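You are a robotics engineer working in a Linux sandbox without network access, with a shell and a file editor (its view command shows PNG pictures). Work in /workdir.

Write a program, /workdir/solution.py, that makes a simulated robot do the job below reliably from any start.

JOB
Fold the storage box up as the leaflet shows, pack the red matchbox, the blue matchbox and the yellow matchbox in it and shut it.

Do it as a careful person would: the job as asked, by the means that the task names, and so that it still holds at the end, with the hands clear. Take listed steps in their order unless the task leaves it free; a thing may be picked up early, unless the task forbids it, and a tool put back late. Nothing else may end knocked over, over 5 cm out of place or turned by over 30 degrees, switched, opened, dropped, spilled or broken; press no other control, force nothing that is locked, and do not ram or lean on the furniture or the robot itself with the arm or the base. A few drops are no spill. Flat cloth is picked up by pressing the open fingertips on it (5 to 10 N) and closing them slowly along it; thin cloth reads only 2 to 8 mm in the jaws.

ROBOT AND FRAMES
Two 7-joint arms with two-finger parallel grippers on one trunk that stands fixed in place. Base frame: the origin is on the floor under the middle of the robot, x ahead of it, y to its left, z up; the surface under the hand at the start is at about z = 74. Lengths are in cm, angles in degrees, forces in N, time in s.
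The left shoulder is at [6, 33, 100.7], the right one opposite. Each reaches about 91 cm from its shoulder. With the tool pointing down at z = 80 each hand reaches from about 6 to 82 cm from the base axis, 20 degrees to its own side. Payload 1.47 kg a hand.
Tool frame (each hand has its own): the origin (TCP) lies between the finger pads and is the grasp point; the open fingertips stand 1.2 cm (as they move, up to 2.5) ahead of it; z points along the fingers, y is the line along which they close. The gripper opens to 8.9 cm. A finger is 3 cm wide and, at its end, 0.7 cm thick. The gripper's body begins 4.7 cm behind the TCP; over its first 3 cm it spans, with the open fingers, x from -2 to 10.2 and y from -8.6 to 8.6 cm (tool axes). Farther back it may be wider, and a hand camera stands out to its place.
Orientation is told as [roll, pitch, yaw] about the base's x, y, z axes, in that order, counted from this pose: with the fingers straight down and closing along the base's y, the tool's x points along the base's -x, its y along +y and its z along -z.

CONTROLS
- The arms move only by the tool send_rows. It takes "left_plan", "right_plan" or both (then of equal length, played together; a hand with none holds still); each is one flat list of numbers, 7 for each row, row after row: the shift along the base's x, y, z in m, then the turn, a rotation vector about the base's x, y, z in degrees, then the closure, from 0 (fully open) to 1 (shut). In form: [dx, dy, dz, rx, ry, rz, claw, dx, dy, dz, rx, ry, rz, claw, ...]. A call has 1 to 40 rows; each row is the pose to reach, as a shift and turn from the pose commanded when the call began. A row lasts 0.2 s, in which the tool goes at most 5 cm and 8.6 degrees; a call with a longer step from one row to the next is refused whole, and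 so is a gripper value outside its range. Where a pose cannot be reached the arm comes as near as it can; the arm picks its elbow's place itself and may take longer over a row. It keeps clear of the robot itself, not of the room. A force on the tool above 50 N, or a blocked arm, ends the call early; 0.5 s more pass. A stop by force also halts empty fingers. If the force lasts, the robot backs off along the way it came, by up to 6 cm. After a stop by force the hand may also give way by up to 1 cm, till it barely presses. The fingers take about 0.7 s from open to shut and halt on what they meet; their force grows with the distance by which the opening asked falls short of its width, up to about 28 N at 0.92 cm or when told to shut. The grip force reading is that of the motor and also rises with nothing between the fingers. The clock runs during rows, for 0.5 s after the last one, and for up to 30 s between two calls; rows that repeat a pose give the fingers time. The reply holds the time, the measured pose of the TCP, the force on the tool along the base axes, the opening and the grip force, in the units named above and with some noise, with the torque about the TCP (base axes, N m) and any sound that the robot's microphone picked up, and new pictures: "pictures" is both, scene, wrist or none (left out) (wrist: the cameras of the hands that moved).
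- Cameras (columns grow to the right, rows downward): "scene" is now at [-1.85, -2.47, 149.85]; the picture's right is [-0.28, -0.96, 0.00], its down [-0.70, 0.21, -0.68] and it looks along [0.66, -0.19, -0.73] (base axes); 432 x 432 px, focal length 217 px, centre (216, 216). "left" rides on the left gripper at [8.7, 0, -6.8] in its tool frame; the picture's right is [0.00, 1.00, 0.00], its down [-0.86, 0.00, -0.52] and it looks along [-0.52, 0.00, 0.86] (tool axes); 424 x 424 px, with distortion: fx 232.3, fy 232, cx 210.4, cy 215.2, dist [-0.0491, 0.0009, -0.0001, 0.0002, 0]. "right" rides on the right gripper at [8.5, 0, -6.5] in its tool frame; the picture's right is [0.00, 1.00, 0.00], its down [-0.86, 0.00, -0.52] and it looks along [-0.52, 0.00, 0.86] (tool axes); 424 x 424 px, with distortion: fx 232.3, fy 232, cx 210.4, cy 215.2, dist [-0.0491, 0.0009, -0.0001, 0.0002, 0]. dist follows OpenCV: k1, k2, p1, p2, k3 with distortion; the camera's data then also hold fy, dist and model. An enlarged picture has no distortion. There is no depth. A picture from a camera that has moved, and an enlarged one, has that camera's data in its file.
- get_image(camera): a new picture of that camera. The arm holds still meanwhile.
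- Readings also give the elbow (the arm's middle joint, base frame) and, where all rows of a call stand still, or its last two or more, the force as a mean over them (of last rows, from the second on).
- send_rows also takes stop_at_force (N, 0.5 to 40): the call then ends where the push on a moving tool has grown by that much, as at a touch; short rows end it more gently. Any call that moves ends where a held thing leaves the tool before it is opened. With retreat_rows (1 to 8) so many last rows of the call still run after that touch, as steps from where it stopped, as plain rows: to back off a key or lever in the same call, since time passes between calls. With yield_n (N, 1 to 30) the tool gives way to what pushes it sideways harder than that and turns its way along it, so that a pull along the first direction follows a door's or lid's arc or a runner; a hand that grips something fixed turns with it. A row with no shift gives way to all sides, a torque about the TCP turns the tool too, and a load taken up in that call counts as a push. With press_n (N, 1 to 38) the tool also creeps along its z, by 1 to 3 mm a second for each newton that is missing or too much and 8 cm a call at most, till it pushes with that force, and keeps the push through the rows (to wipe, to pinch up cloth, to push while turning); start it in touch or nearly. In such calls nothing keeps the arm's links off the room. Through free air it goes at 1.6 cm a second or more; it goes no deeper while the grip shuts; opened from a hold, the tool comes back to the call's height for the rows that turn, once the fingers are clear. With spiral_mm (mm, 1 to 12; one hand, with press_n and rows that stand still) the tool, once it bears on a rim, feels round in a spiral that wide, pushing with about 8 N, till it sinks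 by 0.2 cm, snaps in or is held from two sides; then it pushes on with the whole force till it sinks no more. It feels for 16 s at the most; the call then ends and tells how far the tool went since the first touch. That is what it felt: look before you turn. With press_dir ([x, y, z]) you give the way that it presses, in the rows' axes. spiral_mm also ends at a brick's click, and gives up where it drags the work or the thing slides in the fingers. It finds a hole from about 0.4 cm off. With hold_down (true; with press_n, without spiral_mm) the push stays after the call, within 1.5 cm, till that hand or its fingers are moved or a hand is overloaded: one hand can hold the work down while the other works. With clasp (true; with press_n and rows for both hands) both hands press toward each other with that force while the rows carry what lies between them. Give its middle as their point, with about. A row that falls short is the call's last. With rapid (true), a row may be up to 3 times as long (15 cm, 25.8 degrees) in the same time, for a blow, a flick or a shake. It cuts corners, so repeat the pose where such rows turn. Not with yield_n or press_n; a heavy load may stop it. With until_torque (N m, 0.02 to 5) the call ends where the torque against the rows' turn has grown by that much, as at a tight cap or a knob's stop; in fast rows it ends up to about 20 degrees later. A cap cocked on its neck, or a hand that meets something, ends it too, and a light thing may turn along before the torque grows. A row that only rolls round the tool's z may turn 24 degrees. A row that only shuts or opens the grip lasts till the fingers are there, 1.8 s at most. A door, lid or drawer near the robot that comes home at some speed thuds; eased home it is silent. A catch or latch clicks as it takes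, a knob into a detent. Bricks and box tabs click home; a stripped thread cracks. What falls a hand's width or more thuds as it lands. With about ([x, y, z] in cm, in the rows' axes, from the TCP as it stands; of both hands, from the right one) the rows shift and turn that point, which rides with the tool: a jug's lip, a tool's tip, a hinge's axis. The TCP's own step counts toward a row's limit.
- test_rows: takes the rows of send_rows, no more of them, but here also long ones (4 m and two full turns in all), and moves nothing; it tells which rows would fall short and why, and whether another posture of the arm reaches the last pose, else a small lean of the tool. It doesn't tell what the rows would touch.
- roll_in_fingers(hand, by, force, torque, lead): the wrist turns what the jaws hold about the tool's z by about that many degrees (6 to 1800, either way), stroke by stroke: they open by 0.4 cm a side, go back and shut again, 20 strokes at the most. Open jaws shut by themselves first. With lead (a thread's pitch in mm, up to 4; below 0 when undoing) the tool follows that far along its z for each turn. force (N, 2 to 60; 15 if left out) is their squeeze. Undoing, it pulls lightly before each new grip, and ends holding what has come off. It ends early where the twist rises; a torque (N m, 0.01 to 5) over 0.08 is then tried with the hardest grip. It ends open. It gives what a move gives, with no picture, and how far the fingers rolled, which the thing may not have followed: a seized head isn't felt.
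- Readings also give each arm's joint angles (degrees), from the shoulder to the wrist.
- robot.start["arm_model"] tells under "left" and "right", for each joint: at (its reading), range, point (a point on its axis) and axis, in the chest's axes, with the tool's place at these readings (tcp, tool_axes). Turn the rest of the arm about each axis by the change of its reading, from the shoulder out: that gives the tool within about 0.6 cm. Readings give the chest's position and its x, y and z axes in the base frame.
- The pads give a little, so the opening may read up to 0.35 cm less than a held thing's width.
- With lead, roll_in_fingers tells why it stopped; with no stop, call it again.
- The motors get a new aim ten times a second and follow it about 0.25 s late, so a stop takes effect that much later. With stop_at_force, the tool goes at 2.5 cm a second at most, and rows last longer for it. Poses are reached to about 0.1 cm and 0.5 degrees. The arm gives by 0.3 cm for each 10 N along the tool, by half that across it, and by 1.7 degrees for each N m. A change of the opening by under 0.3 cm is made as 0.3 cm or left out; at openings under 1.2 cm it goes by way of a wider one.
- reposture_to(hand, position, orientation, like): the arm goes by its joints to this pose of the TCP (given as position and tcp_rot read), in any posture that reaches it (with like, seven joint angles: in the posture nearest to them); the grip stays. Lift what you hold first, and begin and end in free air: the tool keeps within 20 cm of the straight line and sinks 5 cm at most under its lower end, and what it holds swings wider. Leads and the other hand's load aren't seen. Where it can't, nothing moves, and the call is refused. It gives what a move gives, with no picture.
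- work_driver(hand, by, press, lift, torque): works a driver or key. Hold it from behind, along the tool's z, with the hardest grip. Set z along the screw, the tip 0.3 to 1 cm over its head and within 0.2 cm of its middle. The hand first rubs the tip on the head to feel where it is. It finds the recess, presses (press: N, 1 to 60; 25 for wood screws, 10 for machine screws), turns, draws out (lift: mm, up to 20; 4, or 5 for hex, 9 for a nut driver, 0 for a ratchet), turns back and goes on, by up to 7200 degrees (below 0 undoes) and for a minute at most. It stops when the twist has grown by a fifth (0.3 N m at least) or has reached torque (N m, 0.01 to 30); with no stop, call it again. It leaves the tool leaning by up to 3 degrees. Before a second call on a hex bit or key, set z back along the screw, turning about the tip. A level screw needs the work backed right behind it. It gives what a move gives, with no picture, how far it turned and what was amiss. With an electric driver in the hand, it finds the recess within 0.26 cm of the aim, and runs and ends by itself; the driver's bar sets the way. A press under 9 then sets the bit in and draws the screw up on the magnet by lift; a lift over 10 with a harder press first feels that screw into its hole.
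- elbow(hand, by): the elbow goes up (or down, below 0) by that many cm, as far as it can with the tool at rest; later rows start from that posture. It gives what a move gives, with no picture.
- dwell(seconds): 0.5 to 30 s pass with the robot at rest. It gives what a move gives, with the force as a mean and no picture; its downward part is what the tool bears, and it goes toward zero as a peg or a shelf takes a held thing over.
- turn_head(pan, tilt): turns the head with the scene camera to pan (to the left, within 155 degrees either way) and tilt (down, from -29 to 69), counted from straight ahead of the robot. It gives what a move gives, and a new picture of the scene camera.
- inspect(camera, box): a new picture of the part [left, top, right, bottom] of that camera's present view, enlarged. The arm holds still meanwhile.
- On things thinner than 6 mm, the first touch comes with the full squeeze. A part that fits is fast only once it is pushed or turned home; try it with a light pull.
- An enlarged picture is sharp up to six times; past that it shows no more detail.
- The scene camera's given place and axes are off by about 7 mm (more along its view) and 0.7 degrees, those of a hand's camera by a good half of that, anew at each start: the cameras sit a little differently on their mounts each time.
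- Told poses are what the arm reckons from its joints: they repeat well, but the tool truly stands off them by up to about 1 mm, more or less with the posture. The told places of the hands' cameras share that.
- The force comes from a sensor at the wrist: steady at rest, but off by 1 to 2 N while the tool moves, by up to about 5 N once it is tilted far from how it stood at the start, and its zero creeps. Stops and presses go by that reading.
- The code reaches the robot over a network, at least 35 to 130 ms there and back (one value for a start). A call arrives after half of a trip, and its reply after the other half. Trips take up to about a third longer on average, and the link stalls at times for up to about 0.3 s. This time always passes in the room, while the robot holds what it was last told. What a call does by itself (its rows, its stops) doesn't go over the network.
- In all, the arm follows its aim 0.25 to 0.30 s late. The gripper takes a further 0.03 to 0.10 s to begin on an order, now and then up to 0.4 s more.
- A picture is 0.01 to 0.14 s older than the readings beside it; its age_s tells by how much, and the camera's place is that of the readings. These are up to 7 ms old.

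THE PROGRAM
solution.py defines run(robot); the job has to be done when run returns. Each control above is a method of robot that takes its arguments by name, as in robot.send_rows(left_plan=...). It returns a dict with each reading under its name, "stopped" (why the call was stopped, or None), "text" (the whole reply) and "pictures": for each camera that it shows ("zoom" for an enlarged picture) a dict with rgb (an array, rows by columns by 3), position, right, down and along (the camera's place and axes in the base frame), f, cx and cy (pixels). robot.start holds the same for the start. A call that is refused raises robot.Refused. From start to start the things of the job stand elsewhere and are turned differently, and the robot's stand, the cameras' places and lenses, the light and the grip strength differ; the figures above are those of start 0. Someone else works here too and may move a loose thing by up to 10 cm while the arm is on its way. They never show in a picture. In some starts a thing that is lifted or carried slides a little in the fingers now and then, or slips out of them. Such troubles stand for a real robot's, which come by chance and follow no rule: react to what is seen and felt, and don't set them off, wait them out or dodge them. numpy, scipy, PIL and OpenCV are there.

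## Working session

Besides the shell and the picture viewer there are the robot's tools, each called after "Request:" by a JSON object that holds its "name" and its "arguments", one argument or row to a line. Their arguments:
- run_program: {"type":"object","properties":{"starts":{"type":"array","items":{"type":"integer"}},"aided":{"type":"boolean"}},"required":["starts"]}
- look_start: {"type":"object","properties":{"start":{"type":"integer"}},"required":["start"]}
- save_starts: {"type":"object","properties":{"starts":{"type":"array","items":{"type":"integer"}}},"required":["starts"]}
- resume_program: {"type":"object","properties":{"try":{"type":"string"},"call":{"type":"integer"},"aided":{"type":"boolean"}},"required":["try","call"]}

Start 0 reads:
t: 0.0
left_position: [51.24, 1.95, 104.91]
left_tcp_rot: [0.1, 0.1, 0.0]
left_wrist_force: [0.0, 0.0, 0.0]
left_wrist_torque: [0.0, 0.0, 0.0]
left_grip_width: 8.88
left_grasp_force: 0.0
left_joint angles: [15.9, 15.1, 22.1, 85.6, -5.7, 80.5, -141.8]
left_elbow: [17.3, 27.69, 127.7]
right_position: [44.68, -49.01, 106.9]
right_tcp_rot: [0.0, 0.0, 0.0]
right_wrist_force: [0.0, 0.0, 0.0]
right_wrist_torque: [0.0, 0.0, 0.0]
right_grip_width: 8.88
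right_grasp_force: 0.1
right_joint angles: [-77.8, -18.5, 47.1, 112.3, 13.6, 80.8, 145.5]
right_elbow: [8.5, -26.39, 129.6]
chest position: [0.0, -0.0, 100.7]
chest axes: [[1.0, 0.0004, 0.0], [-0.0004, 1.0, 0.0], [0.0, 0.0, 1.0]]
head pan, tilt: [-16.5, 46.9]
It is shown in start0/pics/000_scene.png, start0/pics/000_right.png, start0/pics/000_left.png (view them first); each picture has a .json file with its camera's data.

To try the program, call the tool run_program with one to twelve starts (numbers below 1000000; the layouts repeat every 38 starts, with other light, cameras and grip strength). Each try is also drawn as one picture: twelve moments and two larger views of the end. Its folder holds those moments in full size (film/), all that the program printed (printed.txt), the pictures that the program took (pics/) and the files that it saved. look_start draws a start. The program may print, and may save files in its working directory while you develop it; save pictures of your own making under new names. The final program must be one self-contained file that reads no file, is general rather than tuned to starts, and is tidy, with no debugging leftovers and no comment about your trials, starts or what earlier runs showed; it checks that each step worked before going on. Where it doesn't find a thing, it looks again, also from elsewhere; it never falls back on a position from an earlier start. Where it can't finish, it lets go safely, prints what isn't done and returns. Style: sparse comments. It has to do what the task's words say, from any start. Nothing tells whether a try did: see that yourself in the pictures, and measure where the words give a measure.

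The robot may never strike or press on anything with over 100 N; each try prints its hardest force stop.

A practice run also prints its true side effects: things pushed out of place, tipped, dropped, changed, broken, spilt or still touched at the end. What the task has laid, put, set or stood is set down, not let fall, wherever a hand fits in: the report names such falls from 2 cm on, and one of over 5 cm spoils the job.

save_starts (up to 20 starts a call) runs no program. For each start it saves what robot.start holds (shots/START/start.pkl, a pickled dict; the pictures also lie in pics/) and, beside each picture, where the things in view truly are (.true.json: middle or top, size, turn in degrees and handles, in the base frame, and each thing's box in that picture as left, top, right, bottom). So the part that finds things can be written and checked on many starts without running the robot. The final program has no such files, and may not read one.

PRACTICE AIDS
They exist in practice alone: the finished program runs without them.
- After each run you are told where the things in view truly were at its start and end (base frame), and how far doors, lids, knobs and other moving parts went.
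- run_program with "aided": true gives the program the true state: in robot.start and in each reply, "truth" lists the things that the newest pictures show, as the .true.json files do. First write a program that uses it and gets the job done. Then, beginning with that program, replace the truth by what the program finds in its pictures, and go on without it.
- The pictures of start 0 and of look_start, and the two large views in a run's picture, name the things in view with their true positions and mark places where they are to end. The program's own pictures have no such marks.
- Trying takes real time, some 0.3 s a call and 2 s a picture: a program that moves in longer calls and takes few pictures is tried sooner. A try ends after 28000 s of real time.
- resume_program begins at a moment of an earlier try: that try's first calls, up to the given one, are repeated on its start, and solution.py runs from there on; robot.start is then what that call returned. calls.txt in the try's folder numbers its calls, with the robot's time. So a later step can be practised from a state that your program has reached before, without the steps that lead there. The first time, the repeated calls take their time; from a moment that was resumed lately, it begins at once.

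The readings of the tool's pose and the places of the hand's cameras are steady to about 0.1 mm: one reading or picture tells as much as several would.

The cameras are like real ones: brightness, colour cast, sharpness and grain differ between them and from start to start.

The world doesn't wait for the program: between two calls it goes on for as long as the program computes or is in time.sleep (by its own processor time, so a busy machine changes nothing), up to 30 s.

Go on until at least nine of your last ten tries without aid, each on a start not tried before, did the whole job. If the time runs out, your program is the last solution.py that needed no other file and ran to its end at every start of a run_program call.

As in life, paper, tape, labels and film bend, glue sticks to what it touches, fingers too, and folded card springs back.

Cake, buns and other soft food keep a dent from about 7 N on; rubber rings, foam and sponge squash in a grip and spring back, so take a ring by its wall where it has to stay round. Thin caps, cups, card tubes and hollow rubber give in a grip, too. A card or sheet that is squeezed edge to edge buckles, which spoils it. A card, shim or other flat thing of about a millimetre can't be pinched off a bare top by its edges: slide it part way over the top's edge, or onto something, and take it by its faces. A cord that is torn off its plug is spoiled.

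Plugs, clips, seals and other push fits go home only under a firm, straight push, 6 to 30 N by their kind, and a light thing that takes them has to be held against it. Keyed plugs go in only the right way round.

```bash
cd /workdir; ls -laR . | head -50; cat start0/pics/*.json; nproc; free -g; python3 -V
```

```text
.:
total 16
drwxr-xr-x  4 agent agent 4096 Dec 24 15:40 .
drwxr-xr-x 22 root  root  4096 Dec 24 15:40 ..
drwxr-xr-x  2 agent agent 4096 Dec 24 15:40 pics
drwxr-xr-x  3 agent agent 4096 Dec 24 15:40 start0

./pics:
total 8
drwxr-xr-x 2 agent agent 4096 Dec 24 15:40 .
drwxr-xr-x 4 agent agent 4096 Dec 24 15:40 ..

./start0:
total 12
drwxr-xr-x 3 agent agent 4096 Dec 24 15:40 .
drwxr-xr-x 4 agent agent 4096 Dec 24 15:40 ..
drwxr-xr-x 2 agent agent 4096 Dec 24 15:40 pics

./start0/pics:
total 780
drwxr-xr-x 2 agent agent   4096 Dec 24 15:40 .
drwxr-xr-x 3 agent agent   4096 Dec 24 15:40 ..
-rw-r--r-- 1 agent agent    268 Jan  1  1970 000_left.json
-rw-r--r-- 1 agent agent 252000 Jan  1  1970 000_left.png
-rw-r--r-- 1 agent agent    273 Jan  1  1970 000_right.json
-rw-r--r-- 1 agent agent 270106 Jan  1  1970 000_right.png
-rw-r--r-- 1 agent agent    195 Jan  1  1970 000_scene.json
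-rw-r--r-- 1 agent agent 253050 Jan  1  1970 000_scene.png
{"position": [42.59, 1.87, 111.73], "right": [0.0, 1.0, 0.0021], "down": [0.8573, -0.0011, 0.5148], "along": [0.5148, 0.0017, -0.8573], "f": 232.3, "cx": 210.4, "cy": 215.2, "fy": 232.0, "dist": [-0.0491, 0.0009, -0.0001, 0.0002, 0], "model": "radial", "age_s": 0.106}{"position": [36.24, -49.07, 113.34], "right": [-0.0012, 1.0, 0.0008], "down": [0.8562, 0.0007, 0.5167], "along": [0.5167, 0.0013, -0.8562], "f": 232.3, "cx": 210.4, "cy": 215.2, "fy": 232.0, "dist": [-0.0491, 0.0009, -0.0001, 0.0002, 0], "model": "radial", "age_s": 0.091}{"position": [-1.85, -2.47, 149.85], "right": [-0.2831, -0.9591, 0.0], "down": [-0.7001, 0.2067, -0.6835], "along": [0.6555, -0.1935, -0.73], "f": 217.3, "cx": 216.0, "cy": 216.0, "age_s": 0.088}2
               total        used        free      shared  buff/cache   available
Mem:               3           0           3           0           0           3
Swap:              0           0           0
Python 3.13.15
```

View /workdir/start0/pics/000_scene.png

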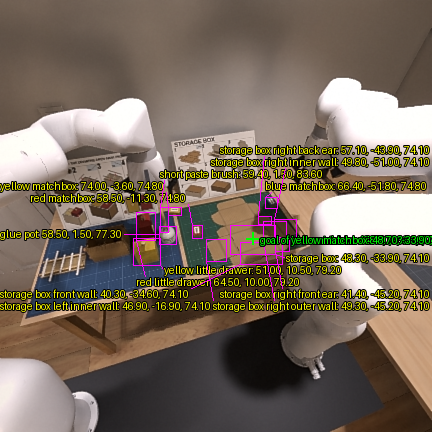

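View /workdir/start0/pics/000_right.png

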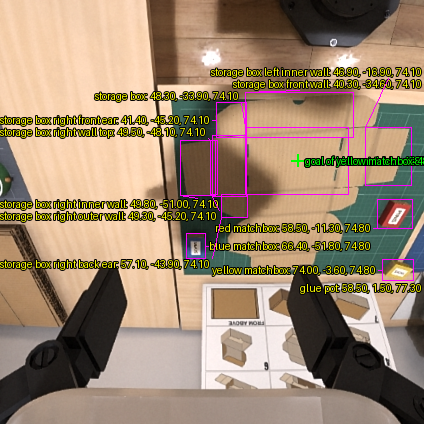

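View /workdir/start0/pics/000_left.png

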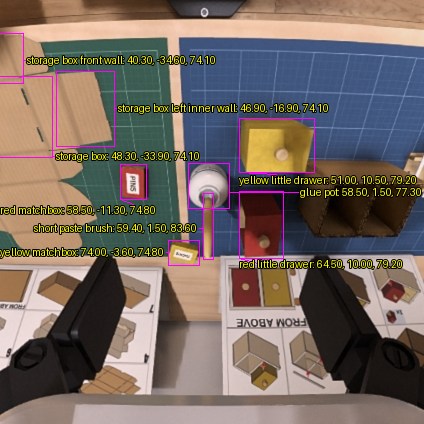

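Request:
{"name": "save_starts", "arguments": {
  "starts": [0,1,2,3,4,5,6,7,8,9,10,11,12,13,14,15,16,17,18,19]
}}

```text
shots/0: start.pkl, pics/000_scene.true.json, pics/000_right.true.json, pics/000_left.true.json
shots/1: start.pkl, pics/000_scene.true.json, pics/000_right.true.json, pics/000_left.true.json
shots/2: start.pkl, pics/000_scene.true.json, pics/000_right.true.json, pics/000_left.true.json
shots/3: start.pkl, pics/000_scene.true.json, pics/000_right.true.json, pics/000_left.true.json
shots/4: start.pkl, pics/000_scene.true.json, pics/000_right.true.json, pics/000_left.true.json
shots/5: start.pkl, pics/000_scene.true.json, pics/000_right.true.json, pics/000_left.true.json
shots/6: start.pkl, pics/000_scene.true.json, pics/000_right.true.json, pics/000_left.true.json
shots/7: start.pkl, pics/000_scene.true.json, pics/000_right.true.json, pics/000_left.true.json
shots/8: start.pkl, pics/000_scene.true.json, pics/000_right.true.json, pics/000_left.true.json
shots/9: start.pkl, pics/000_scene.true.json, pics/000_right.true.json, pics/000_left.true.json
shots/10: start.pkl, pics/000_scene.true.json, pics/000_right.true.json, pics/000_left.true.json
shots/11: start.pkl, pics/000_scene.true.json, pics/000_right.true.json, pics/000_left.true.json
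shots/12: start.pkl, pics/000_scene.true.json, pics/000_right.true.json, pics/000_left.true.json
shots/13: start.pkl, pics/000_scene.true.json, pics/000_right.true.json, pics/000_left.true.json
shots/14: start.pkl, pics/000_scene.true.json, pics/000_right.true.json, pics/000_left.true.json
shots/15: start.pkl, pics/000_scene.true.json, pics/000_right.true.json, pics/000_left.true.json
shots/16: start.pkl, pics/000_scene.true.json, pics/000_right.true.json, pics/000_left.true.json
shots/17: start.pkl, pics/000_scene.true.json, pics/000_right.true.json, pics/000_left.true.json
shots/18: start.pkl, pics/000_scene.true.json, pics/000_right.true.json, pics/000_left.true.json
shots/19: start.pkl, pics/000_scene.true.json, pics/000_right.true.json, pics/000_left.true.json
```

```bash
cd /workdir; cat > solution.py <<'EOF'
import json
from PIL import Image
def run(robot):
    print(robot.start.keys())
    print(json.dumps(robot.start.get("truth"), default=str)[:8000])
    print(robot.start["arm_model"])
    print(robot.start["text"])
    r = robot.inspect(camera="scene", box=[168,128,264,224])
    r = robot.inspect(camera="scene", box=[170,135,220,185])
    r = robot.inspect(camera="scene", box=[210,130,260,180])
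    r = robot.inspect(camera="scene", box=[170,160,220,210])
    r = robot.inspect(camera="scene", box=[210,155,260,205])
    r = robot.inspect(camera="scene", box=[180,170,300,290])
    r = robot.inspect(camera="right", box=[170,50,424,304])
    print(r.keys(), {k:(v if k!='rgb' else v.shape) for k,v in r['pictures']['zoom'].items()})
EOF
```

```text
(no output)
```

Request:
{"name": "run_program", "arguments": {
  "starts": [0],
  "aided": true
}}

```text
start 0: the program ran to its end; ended at 0 s after 7 calls; force stops 0; side effects: none; picture: runs/002_start0/film.png
truly, at the start (base frame, cm): storage box middle [48.3, -33.9, 74.1], turned -85.0 degrees; red matchbox middle [58.5, -11.3, 74.8], turned -7.0 degrees; storage box inside top [48.7, -33.9, 74.2], turned -85.0 degrees; blue matchbox middle [66.4, -51.8, 74.8], turned -1.0 degrees; yellow matchbox middle [74.0, -3.6, 74.8], turned -108.0 degrees; short paste brush middle [59.4, 1.5, 83.6], turned -90.0 degrees; yellow little drawer middle [51.0, 10.5, 79.2], turned 0.0 degrees; glue pot middle [58.5, 1.5, 77.3], turned -90.0 degrees; red little drawer middle [64.5, 10.0, 79.2], turned -86.0 degrees; storage box right wall top middle [49.5, -48.1, 74.1], turned to 0.0 degrees (shut 90.0, open 0.0); storage box right front ear middle [41.4, -45.2, 74.1], turned to -0.0 degrees (shut 90.0, open 0.0); storage box right inner wall middle [49.8, -51.0, 74.1], turned to 0.0 degrees (shut 90.0, open 0.0); storage box right outer wall middle [49.3, -45.2, 74.1], turned to -0.0 degrees (shut 90.0, open 0.0); storage box right back ear middle [57.1, -43.9, 74.1], turned to 0.0 degrees (shut 90.0, open 0.0); storage box front wall middle [40.3, -34.6, 74.1], turned to 0.0 degrees (shut 90.0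, open 0.0); storage box left inner wall middle [46.9, -16.9, 74.1], turned to 0.0 degrees (shut 90.0, open 0.0)
truly, at the end (base frame, cm): storage box middle [48.3, -33.9, 74.1], turned -85.0 degrees; red matchbox middle [58.5, -11.3, 74.8], turned -7.0 degrees; storage box inside top [48.7, -33.9, 74.2], turned -85.0 degrees; blue matchbox middle [66.4, -51.8, 74.8], turned -1.0 degrees; yellow matchbox middle [74.0, -3.6, 74.8], turned -108.0 degrees; short paste brush middle [59.4, 1.5, 83.6], turned -90.0 degrees; yellow little drawer middle [51.0, 10.5, 79.2], turned 0.0 degrees; glue pot middle [58.5, 1.5, 77.3], turned -90.0 degrees; red little drawer middle [64.5, 10.0, 79.2], turned -86.0 degrees; storage box right wall top middle [49.5, -48.1, 74.1], turned to 0.0 degrees (shut 90.0, open 0.0); storage box right front ear middle [41.4, -45.2, 74.1], turned to -0.0 degrees (shut 90.0, open 0.0); storage box right inner wall middle [49.8, -51.0, 74.1], turned to 0.0 degrees (shut 90.0, open 0.0); storage box right outer wall middle [49.3, -45.2, 74.1], turned to -0.0 degrees (shut 90.0, open 0.0); storage box right back ear middle [57.1, -43.9, 74.1], turned to 0.0 degrees (shut 90.0, open 0.0); storage box front wall middle [40.3, -34.6, 74.1], turned to 0.0 degrees (shut 90.0, open 0.0); storage box left inner wall middle [46.9, -16.9, 74.1], turned to 0.0 degrees (shut 90.0, open 0.0)
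truly, parts that move: storage box right wall top turns from 90 (shut) to 0 (open) degrees: 0 at the start, 0 to 0 on the way, 0 at the end; storage box right front ear turns from 90 (shut) to 0 (open) degrees: -0 at the start, -0 to -0 on the way, -0 at the end; storage box right inner wall turns from 90 (shut) to 0 (open) degrees: 0 at the start, 0 to 0 on the way, 0 at the end; storage box right outer wall turns from 90 (shut) to 0 (open) degrees: -0 at the start, -0 to -0 on the way, -0 at the end; storage box right back ear turns from 90 (shut) to 0 (open) degrees: 0 at the start, 0 to 0 on the way, 0 at the end; storage box front wall turns from 90 (shut) to 0 (open) degrees: 0 at the start, 0 to 0 on the way, 0 at the end; storage box left inner wall turns from 90 (shut) to 0 (open) degrees: 0 at the start, 0 to 0 on the way, 0 at the end
at': [15.87, 15.08, 22.11, 85.64, -5.68, 80.51, -141.8], 'range': [[-175.0, 175.0], [-116.0, 118.0], [-175.0, 175.0], [-3.0, 181.0], [-175.0, 175.0], [-95.0, 178.0], [-175.0, 175.0]], 'point': [[6.0, 33.0, 0.0], [6.0, 33.0, 0.0], [13.33, 30.91, 28.29], [17.31, 27.73, 27.02], [45.32, 6.63, 28.91], [45.32, 6.63, 28.91], [51.27, 1.94, 19.19]], 'axis': [[0.0, 0.0, -1.0], [0.2735, 0.9619, 0.0], [-0.2503, 0.0712, -0.9655], [0.603, 0.7917, -0.0979], [-0.7743, 0.6104, 0.167], [0.619, 0.7854, -0.0003], [0.0019, -0.0011, 1.0]], 'slides': [False, False, False, False, False, False, False], 'tcp': [51.24, 1.95, 4.21], 'tool_axes': [[-1.0, 0.0008, 0.0019], [0.0008, 1.0, 0.0011], [-0.0019, 0.0011, -1.0]]}, 'right': {'at': [-77.84, -18.53, 47.09, 112.29, 13.63, 80.81, 145.51], 'range': [[-175.0, 175.0], [-116.0, 118.0], [-175.0, 175.0], [-3.0, 181.0], [-175.0, 175.0], [-95.0, 178.0], [-175.0, 175.0]], 'point': [[6.0, -33.0, 0.0], [6.0, -33.0, 0.0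], [4.04, -23.9, 27.78], [8.51, -26.4, 28.92], [38.41, -44.72, 30.89], [38.41, -44.72, 30.89], [44.67, -49.02, 21.19]], 'axis': [[0.0, 0.0, 1.0], [0.9776, 0.2107, 0.0], [-0.067, 0.3107, 0.9482], [0.5192, 0.8223, -0.2328], [0.8137, -0.5589, -0.1595], [0.5662, 0.8243, -0.0002], [0.0001, -0.0002, -1.0]], 'slides': [False, False, False, False, False, False, False], 'tcp': [44.67, -49.02, 6.21], 'tool_axes': [[-1.0, -0.0001, -0.0001], [-0.0001, 1.0, -0.0002], [0.0001, -0.0002, -1.0]]}}
t: 0.0
left_position: [51.24, 1.95, 104.91]
left_tcp_rot: [0.1, 0.1, 0.0]
left_wrist_force: [0.0, 0.0, 0.0]
left_wrist_torque: [0.0, 0.0, 0.0]
left_grip_width: 8.88
left_grasp_force: 0.0
left_joint angles: [15.9, 15.1, 22.1, 85.6, -5.7, 80.5, -141.8]
left_elbow: [17.3, 27.69, 127.7]
right_position: [44.68, -49.01, 106.9]
right_tcp_rot: [0.0, 0.0, 0.0]
right_wrist_force: [0.0, 0.0, 0.0]
right_wrist_torque: [0.0, 0.0, 0.0]
right_grip_width: 8.88
right_grasp_force: 0.1
right_joint angles: [-77.8, -18.5, 47.1, 112.3, 13.6, 80.8, 145.5]
right_elbow: [8.5, -26.39, 129.6]
chest position: [0.0, -0.0, 100.7]
chest axes: [[1.0, 0.0004, 0.0], [-0.0004, 1.0, 0.0], [0.0, 0.0, 1.0]]
head pan, tilt: [-16.5, 46.9]
dict_keys(['stopped', 'text', '1.56 times; it has an f, cx and cy of its own', 'truth', 'pictures']) {'position': array([ 36.22, -49.09, 113.34]), 'right': array([-7.e-04,  1.e+00,  8.e-04]), 'down': array([8.561e-01, 2.000e-04, 5.169e-01]), 'along': array([ 0.5169,  0.001 , -0.8561]), 'f': 361.3, 'cx': 64.8, 'cy': 277.8, 'age_s': 0.111, 'rgb': (424, 424, 3)}
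```

```bash
cd /workdir; ls -R runs | head -60; cat runs/002_start0/printed.txt | head -c 7000; echo; cat runs/002_start0/calls.txt
```

```text
runs:
002_start0

runs/002_start0:
calls.txt
film
film.png
pics
printed.txt
solution.py

runs/002_start0/film:
00_0s.png
01_0s.png
02_0s.png
03_0s.png
04_0s.png
05_0s.png
06_0s.png
07_0s.png
08_0s.png
09_0s.png
10_0s.png
11_0s.png

runs/002_start0/pics:
000_left.json
000_left.png
000_right.json
000_right.png
000_scene.json
000_scene.png
001_zoom.json
001_zoom.png
002_zoom.json
002_zoom.png
003_zoom.json
003_zoom.png
004_zoom.json
004_zoom.png
005_zoom.json
005_zoom.png
006_zoom.json
006_zoom.png
007_zoom.json
007_zoom.png
dict_keys(['stopped', 'text', 't', 'left_position', 'left_tcp_rot', 'left_wrist_force', 'left_wrist_torque', 'left_grip_width', 'left_grasp_force', 'left_joint angles', 'left_elbow', 'right_position', 'right_tcp_rot', 'right_wrist_force', 'right_wrist_torque', 'right_grip_width', 'right_grasp_force', 'right_joint angles', 'right_elbow', 'chest position', 'chest axes', 'head pan, tilt', 'truth', 'pictures', 'arm_model'])
[{"name": "storage box", "centre": [48.3, -33.9, 74.1], "size": [17.1, 10.7, 0.2], "yaw": -85.0, "tilt": 0, "foot_top_z": [74.0, 74.2]}, {"name": "red matchbox", "centre": [58.5, -11.3, 74.8], "size": [5.4, 3.8, 1.7], "yaw": -7.0, "tilt": 0, "foot_top_z": [74.0, 75.7]}, {"name": "storage box inside", "top": [48.7, -33.9, 74.2], "size": [13.2, 8.1], "yaw": -85.0}, {"name": "blue matchbox", "centre": [66.4, -51.8, 74.8], "size": [5.4, 3.8, 1.7], "yaw": -1.0, "tilt": 0, "foot_top_z": [74.0, 75.7]}, {"name": "yellow matchbox", "centre": [74.0, -3.6, 74.8], "size": [5.4, 3.8, 1.7], "yaw": -108.0, "tilt": 0, "foot_top_z": [74.0, 75.7]}, {"name": "short paste brush", "centre": [59.4, 1.5, 83.6], "size":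 [1.3, 1.3, 16.8], "yaw": -90.0, "tilt": 6, "foot_top_z": [75.1, 92.0]}, {"name": "yellow little drawer", "centre": [51.0, 10.5, 79.2], "size": [5.5, 7.9, 10.3], "yaw": 0.0, "tilt": 0, "foot_top_z": [74.0, 84.3]}, {"name": "glue pot", "centre": [58.5, 1.5, 77.3], "size": [6.4, 6.4, 6.6], "yaw": -90.0, "tilt": 0, "foot_top_z": [74.0, 80.6]}, {"name": "red little drawer", "centre": [64.5, 10.0, 79.2], "size": [5.5, 7.9, 10.3], "yaw": -86.0, "tilt": 0, "foot_top_z": [74.0, 84.3]}, {"name": "storage box right wall top", "centre": [49.5, -48.1, 74.1], "moves": "turns", "axis": [-1.0, -0.08, 0.0], "pivot": [49.5, -47.9, 74.1], "now": 0.0, "shut_open": [90.0, 0.0]}, {"name": "storage box right front ear", "centre": [41.4, -45.2, 74.1], "handles": [[41.9, -47.0, 74.1]], "moves": "turns", "axis": [-1.0, -0.08, 0.0], "pivot": [40.9, -42.9, 74.1], "now": -0.0, "shut_open": [90.0, 0.0]}, {"name": "storage box right inner wall", "centre": [49.8, -51.0, 74.1], "handles": [[49.9, -52.9, 74.1]], "moves": "turns", "axis": [-1.0, -0.08, 0.0], "pivot": [49.5, -48.3, 74.1], "now": 0.0, "shut_open": [90.0, 0.0]}, {"name": "storage box right outer wall", "centre": [49.3, -45.2, 74.1], "moves": "turns", "axis": [-1.0, -0.08, 0.0], "pivot": [49.0, -42.5, 74.1], "now": -0.0, "shut_open": [90.0, 0.0]}, {"name": "storage box right back ear", "centre": [57.1, -43.9, 74.1], "handles": [[56.8, -45.7, 74.1]], "moves": "turns", "axis": [-1.0, -0.08, 0.0], "pivot": [57.1, -41.6, 74.1], "now": 0.0, "shut_open": [90.0, 0.0]}, {"name": "storage box front wall", "centre": [40.3, -34.6, 74.1], "moves": "turns", "axis": [-0.08, 1.0, 0.0], "pivot": [43.0, -34.4, 74.1], "now": 0.0, "shut_open": [90.0, 0.0]}, {"name": "storage box left inner wall", "centre": [46.9, -16.9, 74.1], "handles": [[46.7, -15.0, 74.1]],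 "moves": "turns", "axis": [1.0, 0.08, 0.0], "pivot": [47.1, -19.5, 74.1], "now": 0.0, "shut_open": [90.0, 0.0]}]
{'left': {'at': [15.87, 15.08, 22.11, 85.64, -5.68, 80.51, -141.8], 'range': [[-175.0, 175.0], [-116.0, 118.0], [-175.0, 175.0], [-3.0, 181.0], [-175.0, 175.0], [-95.0, 178.0], [-175.0, 175.0]], 'point': [[6.0, 33.0, 0.0], [6.0, 33.0, 0.0], [13.33, 30.91, 28.29], [17.31, 27.73, 27.02], [45.32, 6.63, 28.91], [45.32, 6.63, 28.91], [51.27, 1.94, 19.19]], 'axis': [[0.0, 0.0, -1.0], [0.2735, 0.9619, 0.0], [-0.2503, 0.0712, -0.9655], [0.603, 0.7917, -0.0979], [-0.7743, 0.6104, 0.167], [0.619, 0.7854, -0.0003], [0.0019, -0.0011, 1.0]], 'slides': [False, False, False, False, False, False, False], 'tcp': [51.24, 1.95, 4.21], 'tool_axes': [[-1.0, 0.0008, 0.0019], [0.0008, 1.0, 0.0011], [-0.0019, 0.0011, -1.0]]}, 'right': {'at': [-77.84, -18.53, 47.09, 112.29, 13.63, 80.81, 145.51], 'range': [[-175.0, 175.0], [-116.0, 118.0], [-175.0, 175.0], [-3.0, 181.0], [-175.0, 175.0], [-95.0, 178.0], [-175.0, 175.0]], 'point': [[6.0, -33.0, 0.0], [6.0, -33.0, 0.0], [4.04, -23.9, 27.78], [8.51, -26.4, 28.92], [38.41, -44.72, 30.89], [38.41, -44.72, 30.89], [44.67, -49.02, 21.19]], 'axis': [[0.0, 0.0, 1.0], [0.9776, 0.2107, 0.0], [-0.067, 0.3107, 0.9482], [0.5192, 0.8223, -0.2328], [0.8137, -0.5589, -0.1595], [0.5662, 0.8243, -0.0002], [0.0001, -0.0002, -1.0]], 'slides': [False, False, False, False, False, False, False], 'tcp': [44.67, -49.02, 6.21], 'tool_axes': [[-1.0, -0.0001, -0.0001], [-0.0001, 1.0, -0.0002], [0.0001, -0.0002, -1.0]]}}
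t: 0.0
left_position: [51.24, 1.95, 104.91]
left_tcp_rot: [0.1, 0.1, 0.0]
left_wrist_force: [0.0, 0.0, 0.0]
left_wrist_torque: [0.0, 0.0, 0.0]
left_grip_width: 8.88
left_grasp_force: 0.0
left_joint angles: [15.9, 15.1, 22.1, 85.6, -5.7, 80.5, -141.8]
left_elbow: [17.3, 27.69, 127.7]
right_position: [44.68, -49.01, 106.9]
right_tcp_rot: [0.0, 0.0, 0.0]
right_wrist_force: [0.0, 0.0, 0.0]
right_wrist_torque: [0.0, 0.0, 0.0]
right_grip_width: 8.88
right_grasp_force: 0.1
right_joint angles: [-77.8, -18.5, 47.1, 112.3, 13.6, 80.8, 145.5]
right_elbow: [8.5, -26.39, 129.6]
chest position: [0.0, -0.0, 100.7]
chest axes: [[1.0, 0.0004, 0.0], [-0.0004, 1.0, 0.0], [0.0, 0.0, 1.0]]
head pan, tilt: [-16.5, 46.9]
dict_keys(['stopped', 'text', '1.56 times; it has an f, cx and cy of its own', 'truth', 'pictures']) {'position': array([ 36.22, -49.09, 113.34]), 'right': array([-7.e-04,  1.e+00,  8.e-04]), 'down': array([8.561e-01, 2.000e-04, 5.169e-01]), 'along': array([ 0.5169,  0.001 , -0.8561]), 'f': 361.3, 'cx': 64.8, 'cy': 277.8, 'age_s': 0.111, 'rgb': (424, 424, 3)}

1 0.0 s inspect
2 0.1 s inspect
3 0.2 s inspect
4 0.2 s inspect
5 0.3 s inspect
6 0.4 s inspect
7 0.4 s inspect
```

View /workdir/runs/002_start0/film.png

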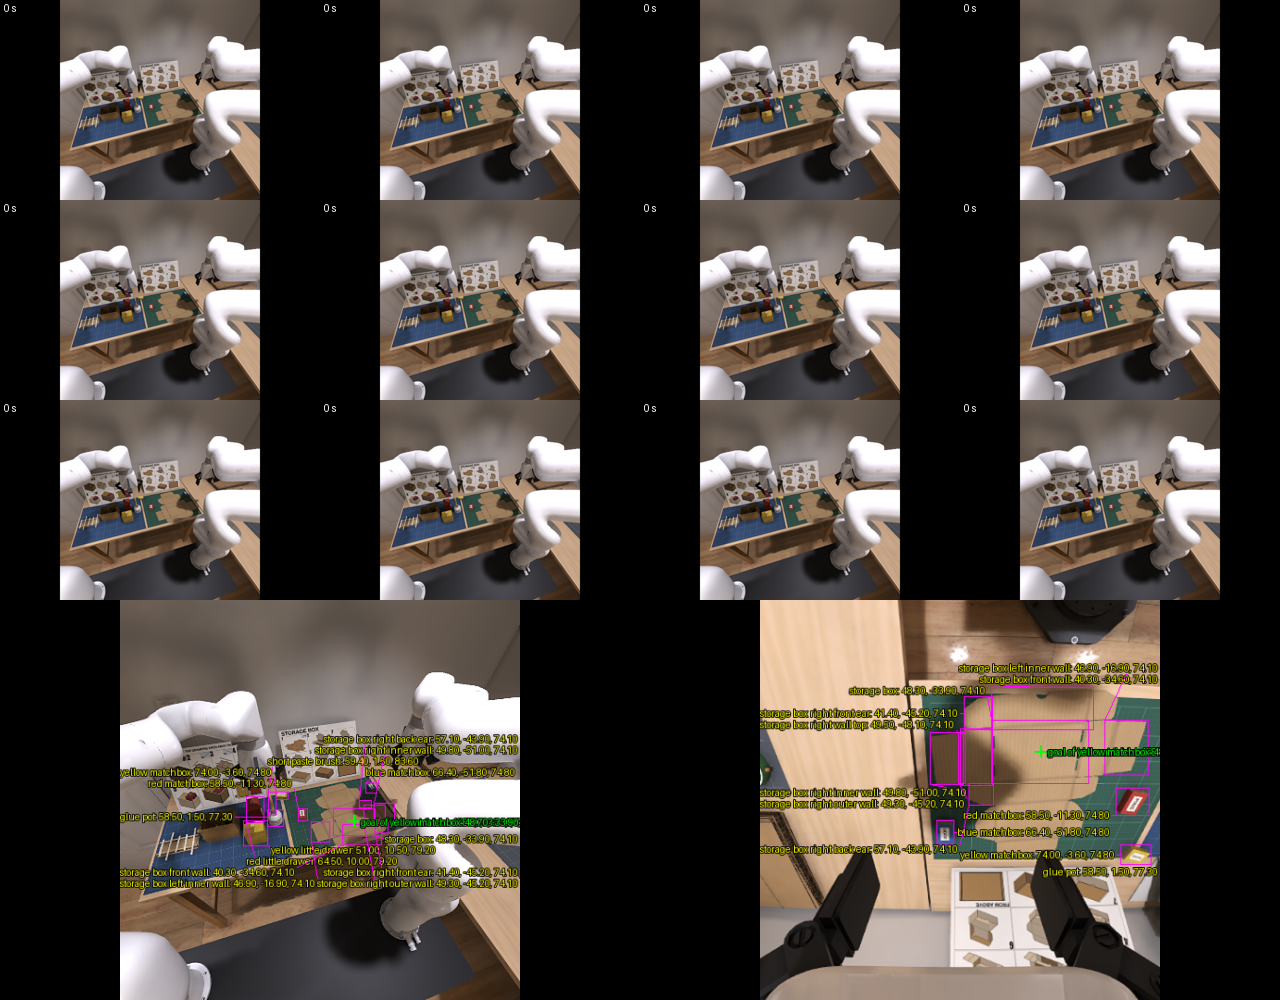

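```bash
cd /workdir; mkdir -p tmp; cat > mont.py <<'EOF'
import sys
from PIL import Image, ImageDraw
def mont(files, out, cols=3, size=None):
    ims=[Image.open(f).convert('RGB') for f in files]
    if size: ims=[i.resize((size,int(size*i.height/i.width)),Image.LANCZOS) for i in ims]
    w=max(i.width for i in ims); h=max(i.height for i in ims)
    rows=(len(ims)+cols-1)//cols
    M=Image.new('RGB',(w*cols,h*rows))
    for k,i in enumerate(ims):
        d=ImageDraw.Draw(i); d.text((3,3),'/'.join(files[k].split('/')[-3:])[-34:],fill=(255,255,0))
        M.paste(i,((k%cols)*w,(k//cols)*h))
    M.save(out)
if __name__=='__main__':
    mont(sys.argv[4:], sys.argv[1], int(sys.argv[2]), int(sys.argv[3]) or None)
EOF
python3 mont.py tmp/m.png 2 700 runs/002_start0/pics/00[1267]_zoom.png; python3 mont.py tmp/m2.png 2 600 runs/002_start0/pics/00[2345]_zoom.png
```

```text
(no output)
```

View /workdir/tmp/m.png

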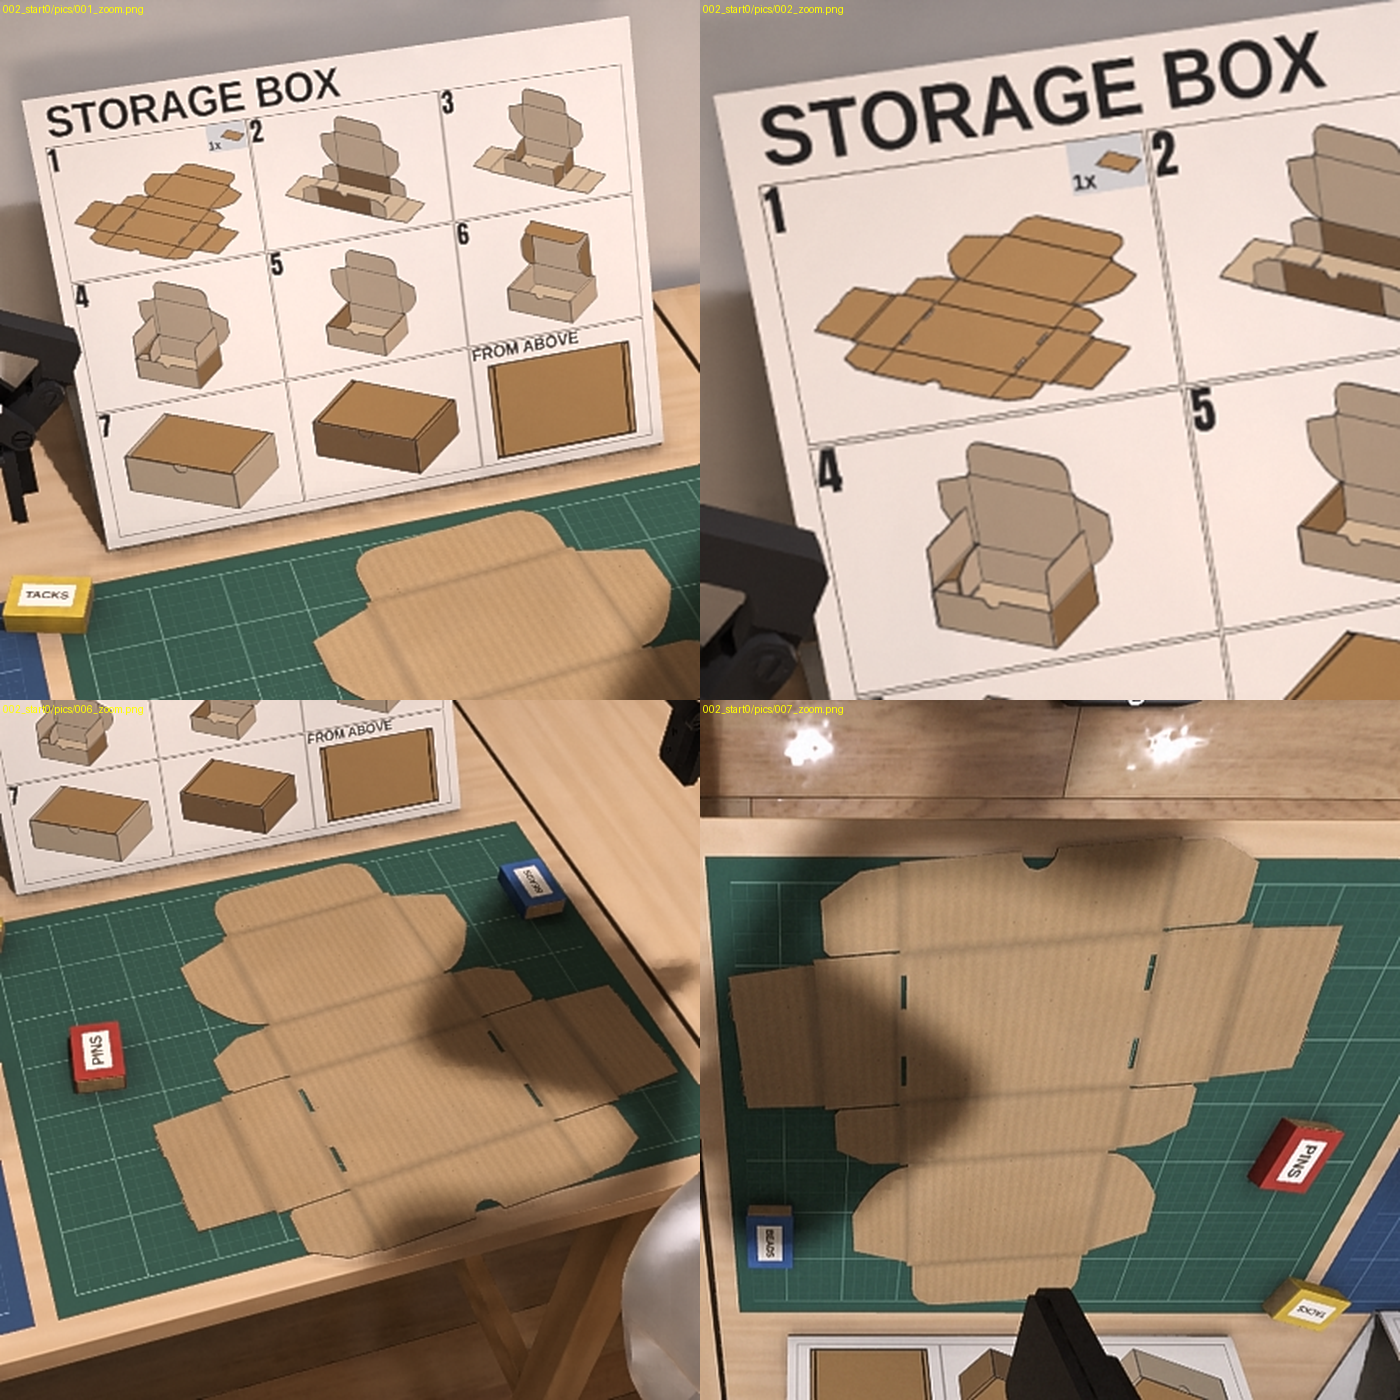

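```bash
cd /workdir; python3 mont.py tmp/m.png 4 0 $(for i in 0 1 2 3 4 5 6 7 8 9 10 11; do echo shots/$i/pics/000_scene.png; done); python3 - <<'EOF'
import json,glob
for i in range(20):
    T={}
    for c in ['scene','left','right']:
        d=json.load(open(f'shots/{i}/pics/000_{c}.true.json'))
        if isinstance(d,dict): d=d.get('things',d)
        for t in d: T[t['name']]=t
    print(i,[(k,v.get('centre'),v.get('yaw'),v.get('size')) for k,v in T.items() if k=='storage box' or 'matchbox' in k])
    print('    ',[k for k in T if not k.startswith('storage box') and 'matchbox' not in k])
EOF
```

```text
0 [('storage box', [48.3, -33.9, 74.1], -85.0, [17.1, 10.7, 0.2]), ('red matchbox', [58.5, -11.3, 74.8], -7.0, [5.4, 3.8, 1.7]), ('blue matchbox', [66.4, -51.8, 74.8], -1.0, [5.4, 3.8, 1.7]), ('yellow matchbox', [74.0, -3.6, 74.8], -108.0, [5.4, 3.8, 1.7])]
     ['short paste brush', 'yellow little drawer', 'glue pot', 'red little drawer']
1 [('storage box', [57.8, -24.7, 74.1], -113.0, [17.1, 10.7, 0.2]), ('red matchbox', [81.3, -13.4, 74.8], -51.0, [5.4, 3.8, 1.7]), ('blue matchbox', [67.2, -47.6, 74.8], -4.0, [5.4, 3.8, 1.7]), ('yellow matchbox', [79.4, 2.0, 74.8], -124.0, [5.4, 3.8, 1.7])]
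     ['yellow little drawer', 'short paste brush', 'glue pot']
2 [('storage box', [54.4, -22.5, 74.1], -87.0, [17.1, 10.7, 0.2]), ('red matchbox', [72.3, 5.3, 74.8], -30.0, [5.4, 3.8, 1.7]), ('blue matchbox', [68.7, -40.1, 74.8], -161.0, [5.4, 3.8, 1.7]), ('yellow matchbox', [73.9, -5.0, 74.8], -31.0, [5.4, 3.8, 1.7])]
     ['short edging strip', 'long edging strip', 'little chest']
3 [('storage box', [42.8, -18.4, 74.1], -124.0, [17.1, 10.7, 0.2]), ('red matchbox', [69.7, 1.2, 74.8], -34.0, [5.4, 3.8, 1.7]), ('blue matchbox', [60.9, -47.0, 74.8], 7.0, [5.4, 3.8, 1.7]), ('yellow matchbox', [62.0, -0.1, 74.8], 114.0, [5.4, 3.8, 1.7])]
     ['short paste brush', 'yellow little drawer', 'glue pot', 'red little drawer']
4 [('storage box', [63.0, -24.2, 74.1], -58.0, [17.1, 10.7, 0.2]), ('red matchbox', [78.1, -0.3, 74.8], 7.0, [5.4, 3.8, 1.7]), ('blue matchbox', [66.3, -48.7, 74.8], 126.0, [5.4, 3.8, 1.7]), ('yellow matchbox', [83.6, -7.4, 75.0], -58.0, [5.4, 3.8, 1.7])]
     ['short paste brush', 'yellow little drawer', 'glue pot']
5 [('storage box', [60.3, -25.3, 74.1], -76.0, [17.1, 10.7, 0.2]), ('red matchbox', [70.0, -3.0, 74.8], 65.0, [5.4, 3.8, 1.7]), ('blue matchbox', [80.9, -42.2, 74.8], 77.0, [5.4, 3.8, 1.7]), ('yellow matchbox', [76.6, 4.8, 74.8], -146.0, [5.4, 3.8, 1.7])]
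     ['yellow little drawer', 'short paste brush', 'glue pot']
6 [('storage box', [51.4, -25.6, 74.1], -118.0, [17.1, 10.7, 0.2]), ('red matchbox', [49.8, -3.8, 74.8], -103.0, [5.4, 3.8, 1.7]), ('blue matchbox', [66.1, -47.9, 74.8], -98.0, [5.4, 3.8, 1.7]), ('yellow matchbox', [65.4, -2.7, 74.8], -151.0, [5.4, 3.8, 1.7])]
     ['short paste brush', 'yellow little drawer', 'glue pot', 'red little drawer']
7 [('storage box', [56.7, -29.9, 74.1], -109.0, [17.1, 10.7, 0.2]), ('red matchbox', [70.3, -6.8, 74.8], -3.0, [5.4, 3.8, 1.7]), ('blue matchbox', [62.5, -48.7, 74.8], -129.0, [5.4, 3.8, 1.7]), ('yellow matchbox', [77.1, 2.8, 74.8], 45.0, [5.4, 3.8, 1.7])]
     ['short edging strip', 'long edging strip', 'little chest', 'yellow little drawer']
8 [('storage box', [41.8, -28.1, 74.1], -97.0, [17.1, 10.7, 0.2]), ('red matchbox', [52.6, -4.8, 74.8], -145.0, [5.4, 3.8, 1.7]), ('blue matchbox', [61.4, -42.6, 75.0], -24.0, [5.4, 3.8, 1.7]), ('yellow matchbox', [56.2, 6.1, 74.8], 66.0, [5.4, 3.8, 1.7])]
     ['short paste brush', 'glue pot', 'yellow little drawer']
9 [('storage box', [53.9, -32.8, 74.1], -82.0, [17.1, 10.7, 0.2]), ('red matchbox', [63.3, -12.8, 74.8], -19.0, [5.4, 3.8, 1.7]), ('blue matchbox', [69.8, -46.4, 74.8], 159.0, [5.4, 3.8, 1.7]), ('yellow matchbox', [73.7, -6.8, 74.8], -81.0, [5.4, 3.8, 1.7])]
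     ['short paste brush', 'yellow little drawer']
10 [('storage box', [50.8, -26.6, 74.1], -113.0, [17.1, 10.7, 0.2]), ('red matchbox', [67.0, -3.8, 74.8], -176.0, [5.4, 3.8, 1.7]), ('blue matchbox', [70.0, -40.6, 75.0], 6.0, [5.4, 3.8, 1.7]), ('yellow matchbox', [70.1, 6.7, 74.8], 55.0, [5.4, 3.8, 1.7])]
     ['short paste brush', 'yellow little drawer', 'glue pot', 'red little drawer']
11 [('storage box', [52.6, -29.1, 74.1], -83.0, [17.1, 10.7, 0.2]), ('red matchbox', [71.1, -8.3, 74.8], 139.0, [5.4, 3.8, 1.7]), ('blue matchbox', [70.5, -45.6, 74.8], -31.0, [5.4, 3.8, 1.7]), ('yellow matchbox', [81.2, 2.9, 74.8], 9.0, [5.4, 3.8, 1.7])]
     ['short paste brush', 'yellow little drawer', 'glue pot']
12 [('storage box', [61.6, -31.0, 74.1], -59.0, [17.1, 10.7, 0.2]), ('red matchbox', [83.1, 0.9, 74.8], -63.0, [5.4, 3.8, 1.7]), ('blue matchbox', [81.0, -47.5, 74.8], -180.0, [5.4, 3.8, 1.7]), ('yellow matchbox', [62.0, -1.3, 74.8], 162.0, [5.4, 3.8, 1.7])]
     ['yellow little drawer', 'short paste brush', 'glue pot']
13 [('storage box', [56.4, -29.2, 74.1], -58.0, [17.1, 10.7, 0.2]), ('red matchbox', [80.8, 2.8, 74.8], 122.0, [5.4, 3.8, 1.7]), ('blue matchbox', [65.4, -46.6, 75.0], -114.0, [5.4, 3.8, 1.7]), ('yellow matchbox', [63.3, -1.7, 74.8], -173.0, [5.4, 3.8, 1.7])]
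     ['short paste brush', 'yellow little drawer', 'glue pot', 'red little drawer']
14 [('storage box', [38.8, -14.5, 74.1], -90.0, [17.1, 10.7, 0.2]), ('red matchbox', [70.5, 2.7, 74.8], -21.0, [5.4, 3.8, 1.7]), ('blue matchbox', [54.1, -37.8, 74.8], -96.0, [5.4, 3.8, 1.7]), ('yellow matchbox', [56.5, -4.2, 75.0], 159.0, [5.4, 3.8, 1.7])]
     ['short paste brush', 'yellow little drawer', 'glue pot']
15 [('storage box', [32.5, -21.2, 74.1], -96.0, [17.1, 10.7, 0.2]), ('red matchbox', [55.6, -9.5, 74.8], -41.0, [5.4, 3.8, 1.7]), ('blue matchbox', [41.8, -44.5, 74.8], 148.0, [5.4, 3.8, 1.7]), ('yellow matchbox', [52.9, -0.7, 74.8], -157.0, [5.4, 3.8, 1.7])]
     ['short paste brush', 'glue pot', 'yellow little drawer']
16 [('storage box', [54.5, -29.5, 74.1], -71.0, [17.1, 10.7, 0.2]), ('red matchbox', [71.3, -9.4, 74.8], -105.0, [5.4, 3.8, 1.7]), ('blue matchbox', [76.7, -43.2, 74.8], 99.0, [5.4, 3.8, 1.7]), ('yellow matchbox', [71.4, -0.6, 74.8], -178.0, [5.4, 3.8, 1.7])]
     ['short paste brush', 'yellow little drawer', 'glue pot', 'red little drawer']
17 [('storage box', [51.3, -27.1, 74.1], -94.0, [17.1, 10.7, 0.2]), ('red matchbox', [65.9, -8.2, 74.8], 27.0, [5.4, 3.8, 1.7]), ('blue matchbox', [73.3, -48.7, 74.8], 26.0, [5.4, 3.8, 1.7]), ('yellow matchbox', [73.6, -10.4, 74.8], -79.0, [5.4, 3.8, 1.7])]
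     ['yellow little drawer', 'short paste brush', 'glue pot']
18 [('storage box', [48.8, -35.5, 74.1], -51.0, [17.1, 10.7, 0.2]), ('red matchbox', [59.7, -11.9, 74.8], 52.0, [5.4, 3.8, 1.7]), ('blue matchbox', [64.7, -58.2, 74.8], -95.0, [5.4, 3.8, 1.7]), ('yellow matchbox', [66.4, -4.7, 74.8], -8.0, [5.4, 3.8, 1.7])]
     ['short edging strip', 'long edging strip', 'little chest']
19 [('storage box', [51.3, -32.8, 74.1], -65.0, [17.1, 10.7, 0.2]), ('red matchbox', [55.1, -9.1, 74.8], 20.0, [5.4, 3.8, 1.7]), ('blue matchbox', [71.5, -51.5, 74.8], 136.0, [5.4, 3.8, 1.7]), ('yellow matchbox', [68.5, -8.4, 74.8], 147.0, [5.4, 3.8, 1.7])]
     ['short paste brush', 'yellow little drawer', 'glue pot']
```

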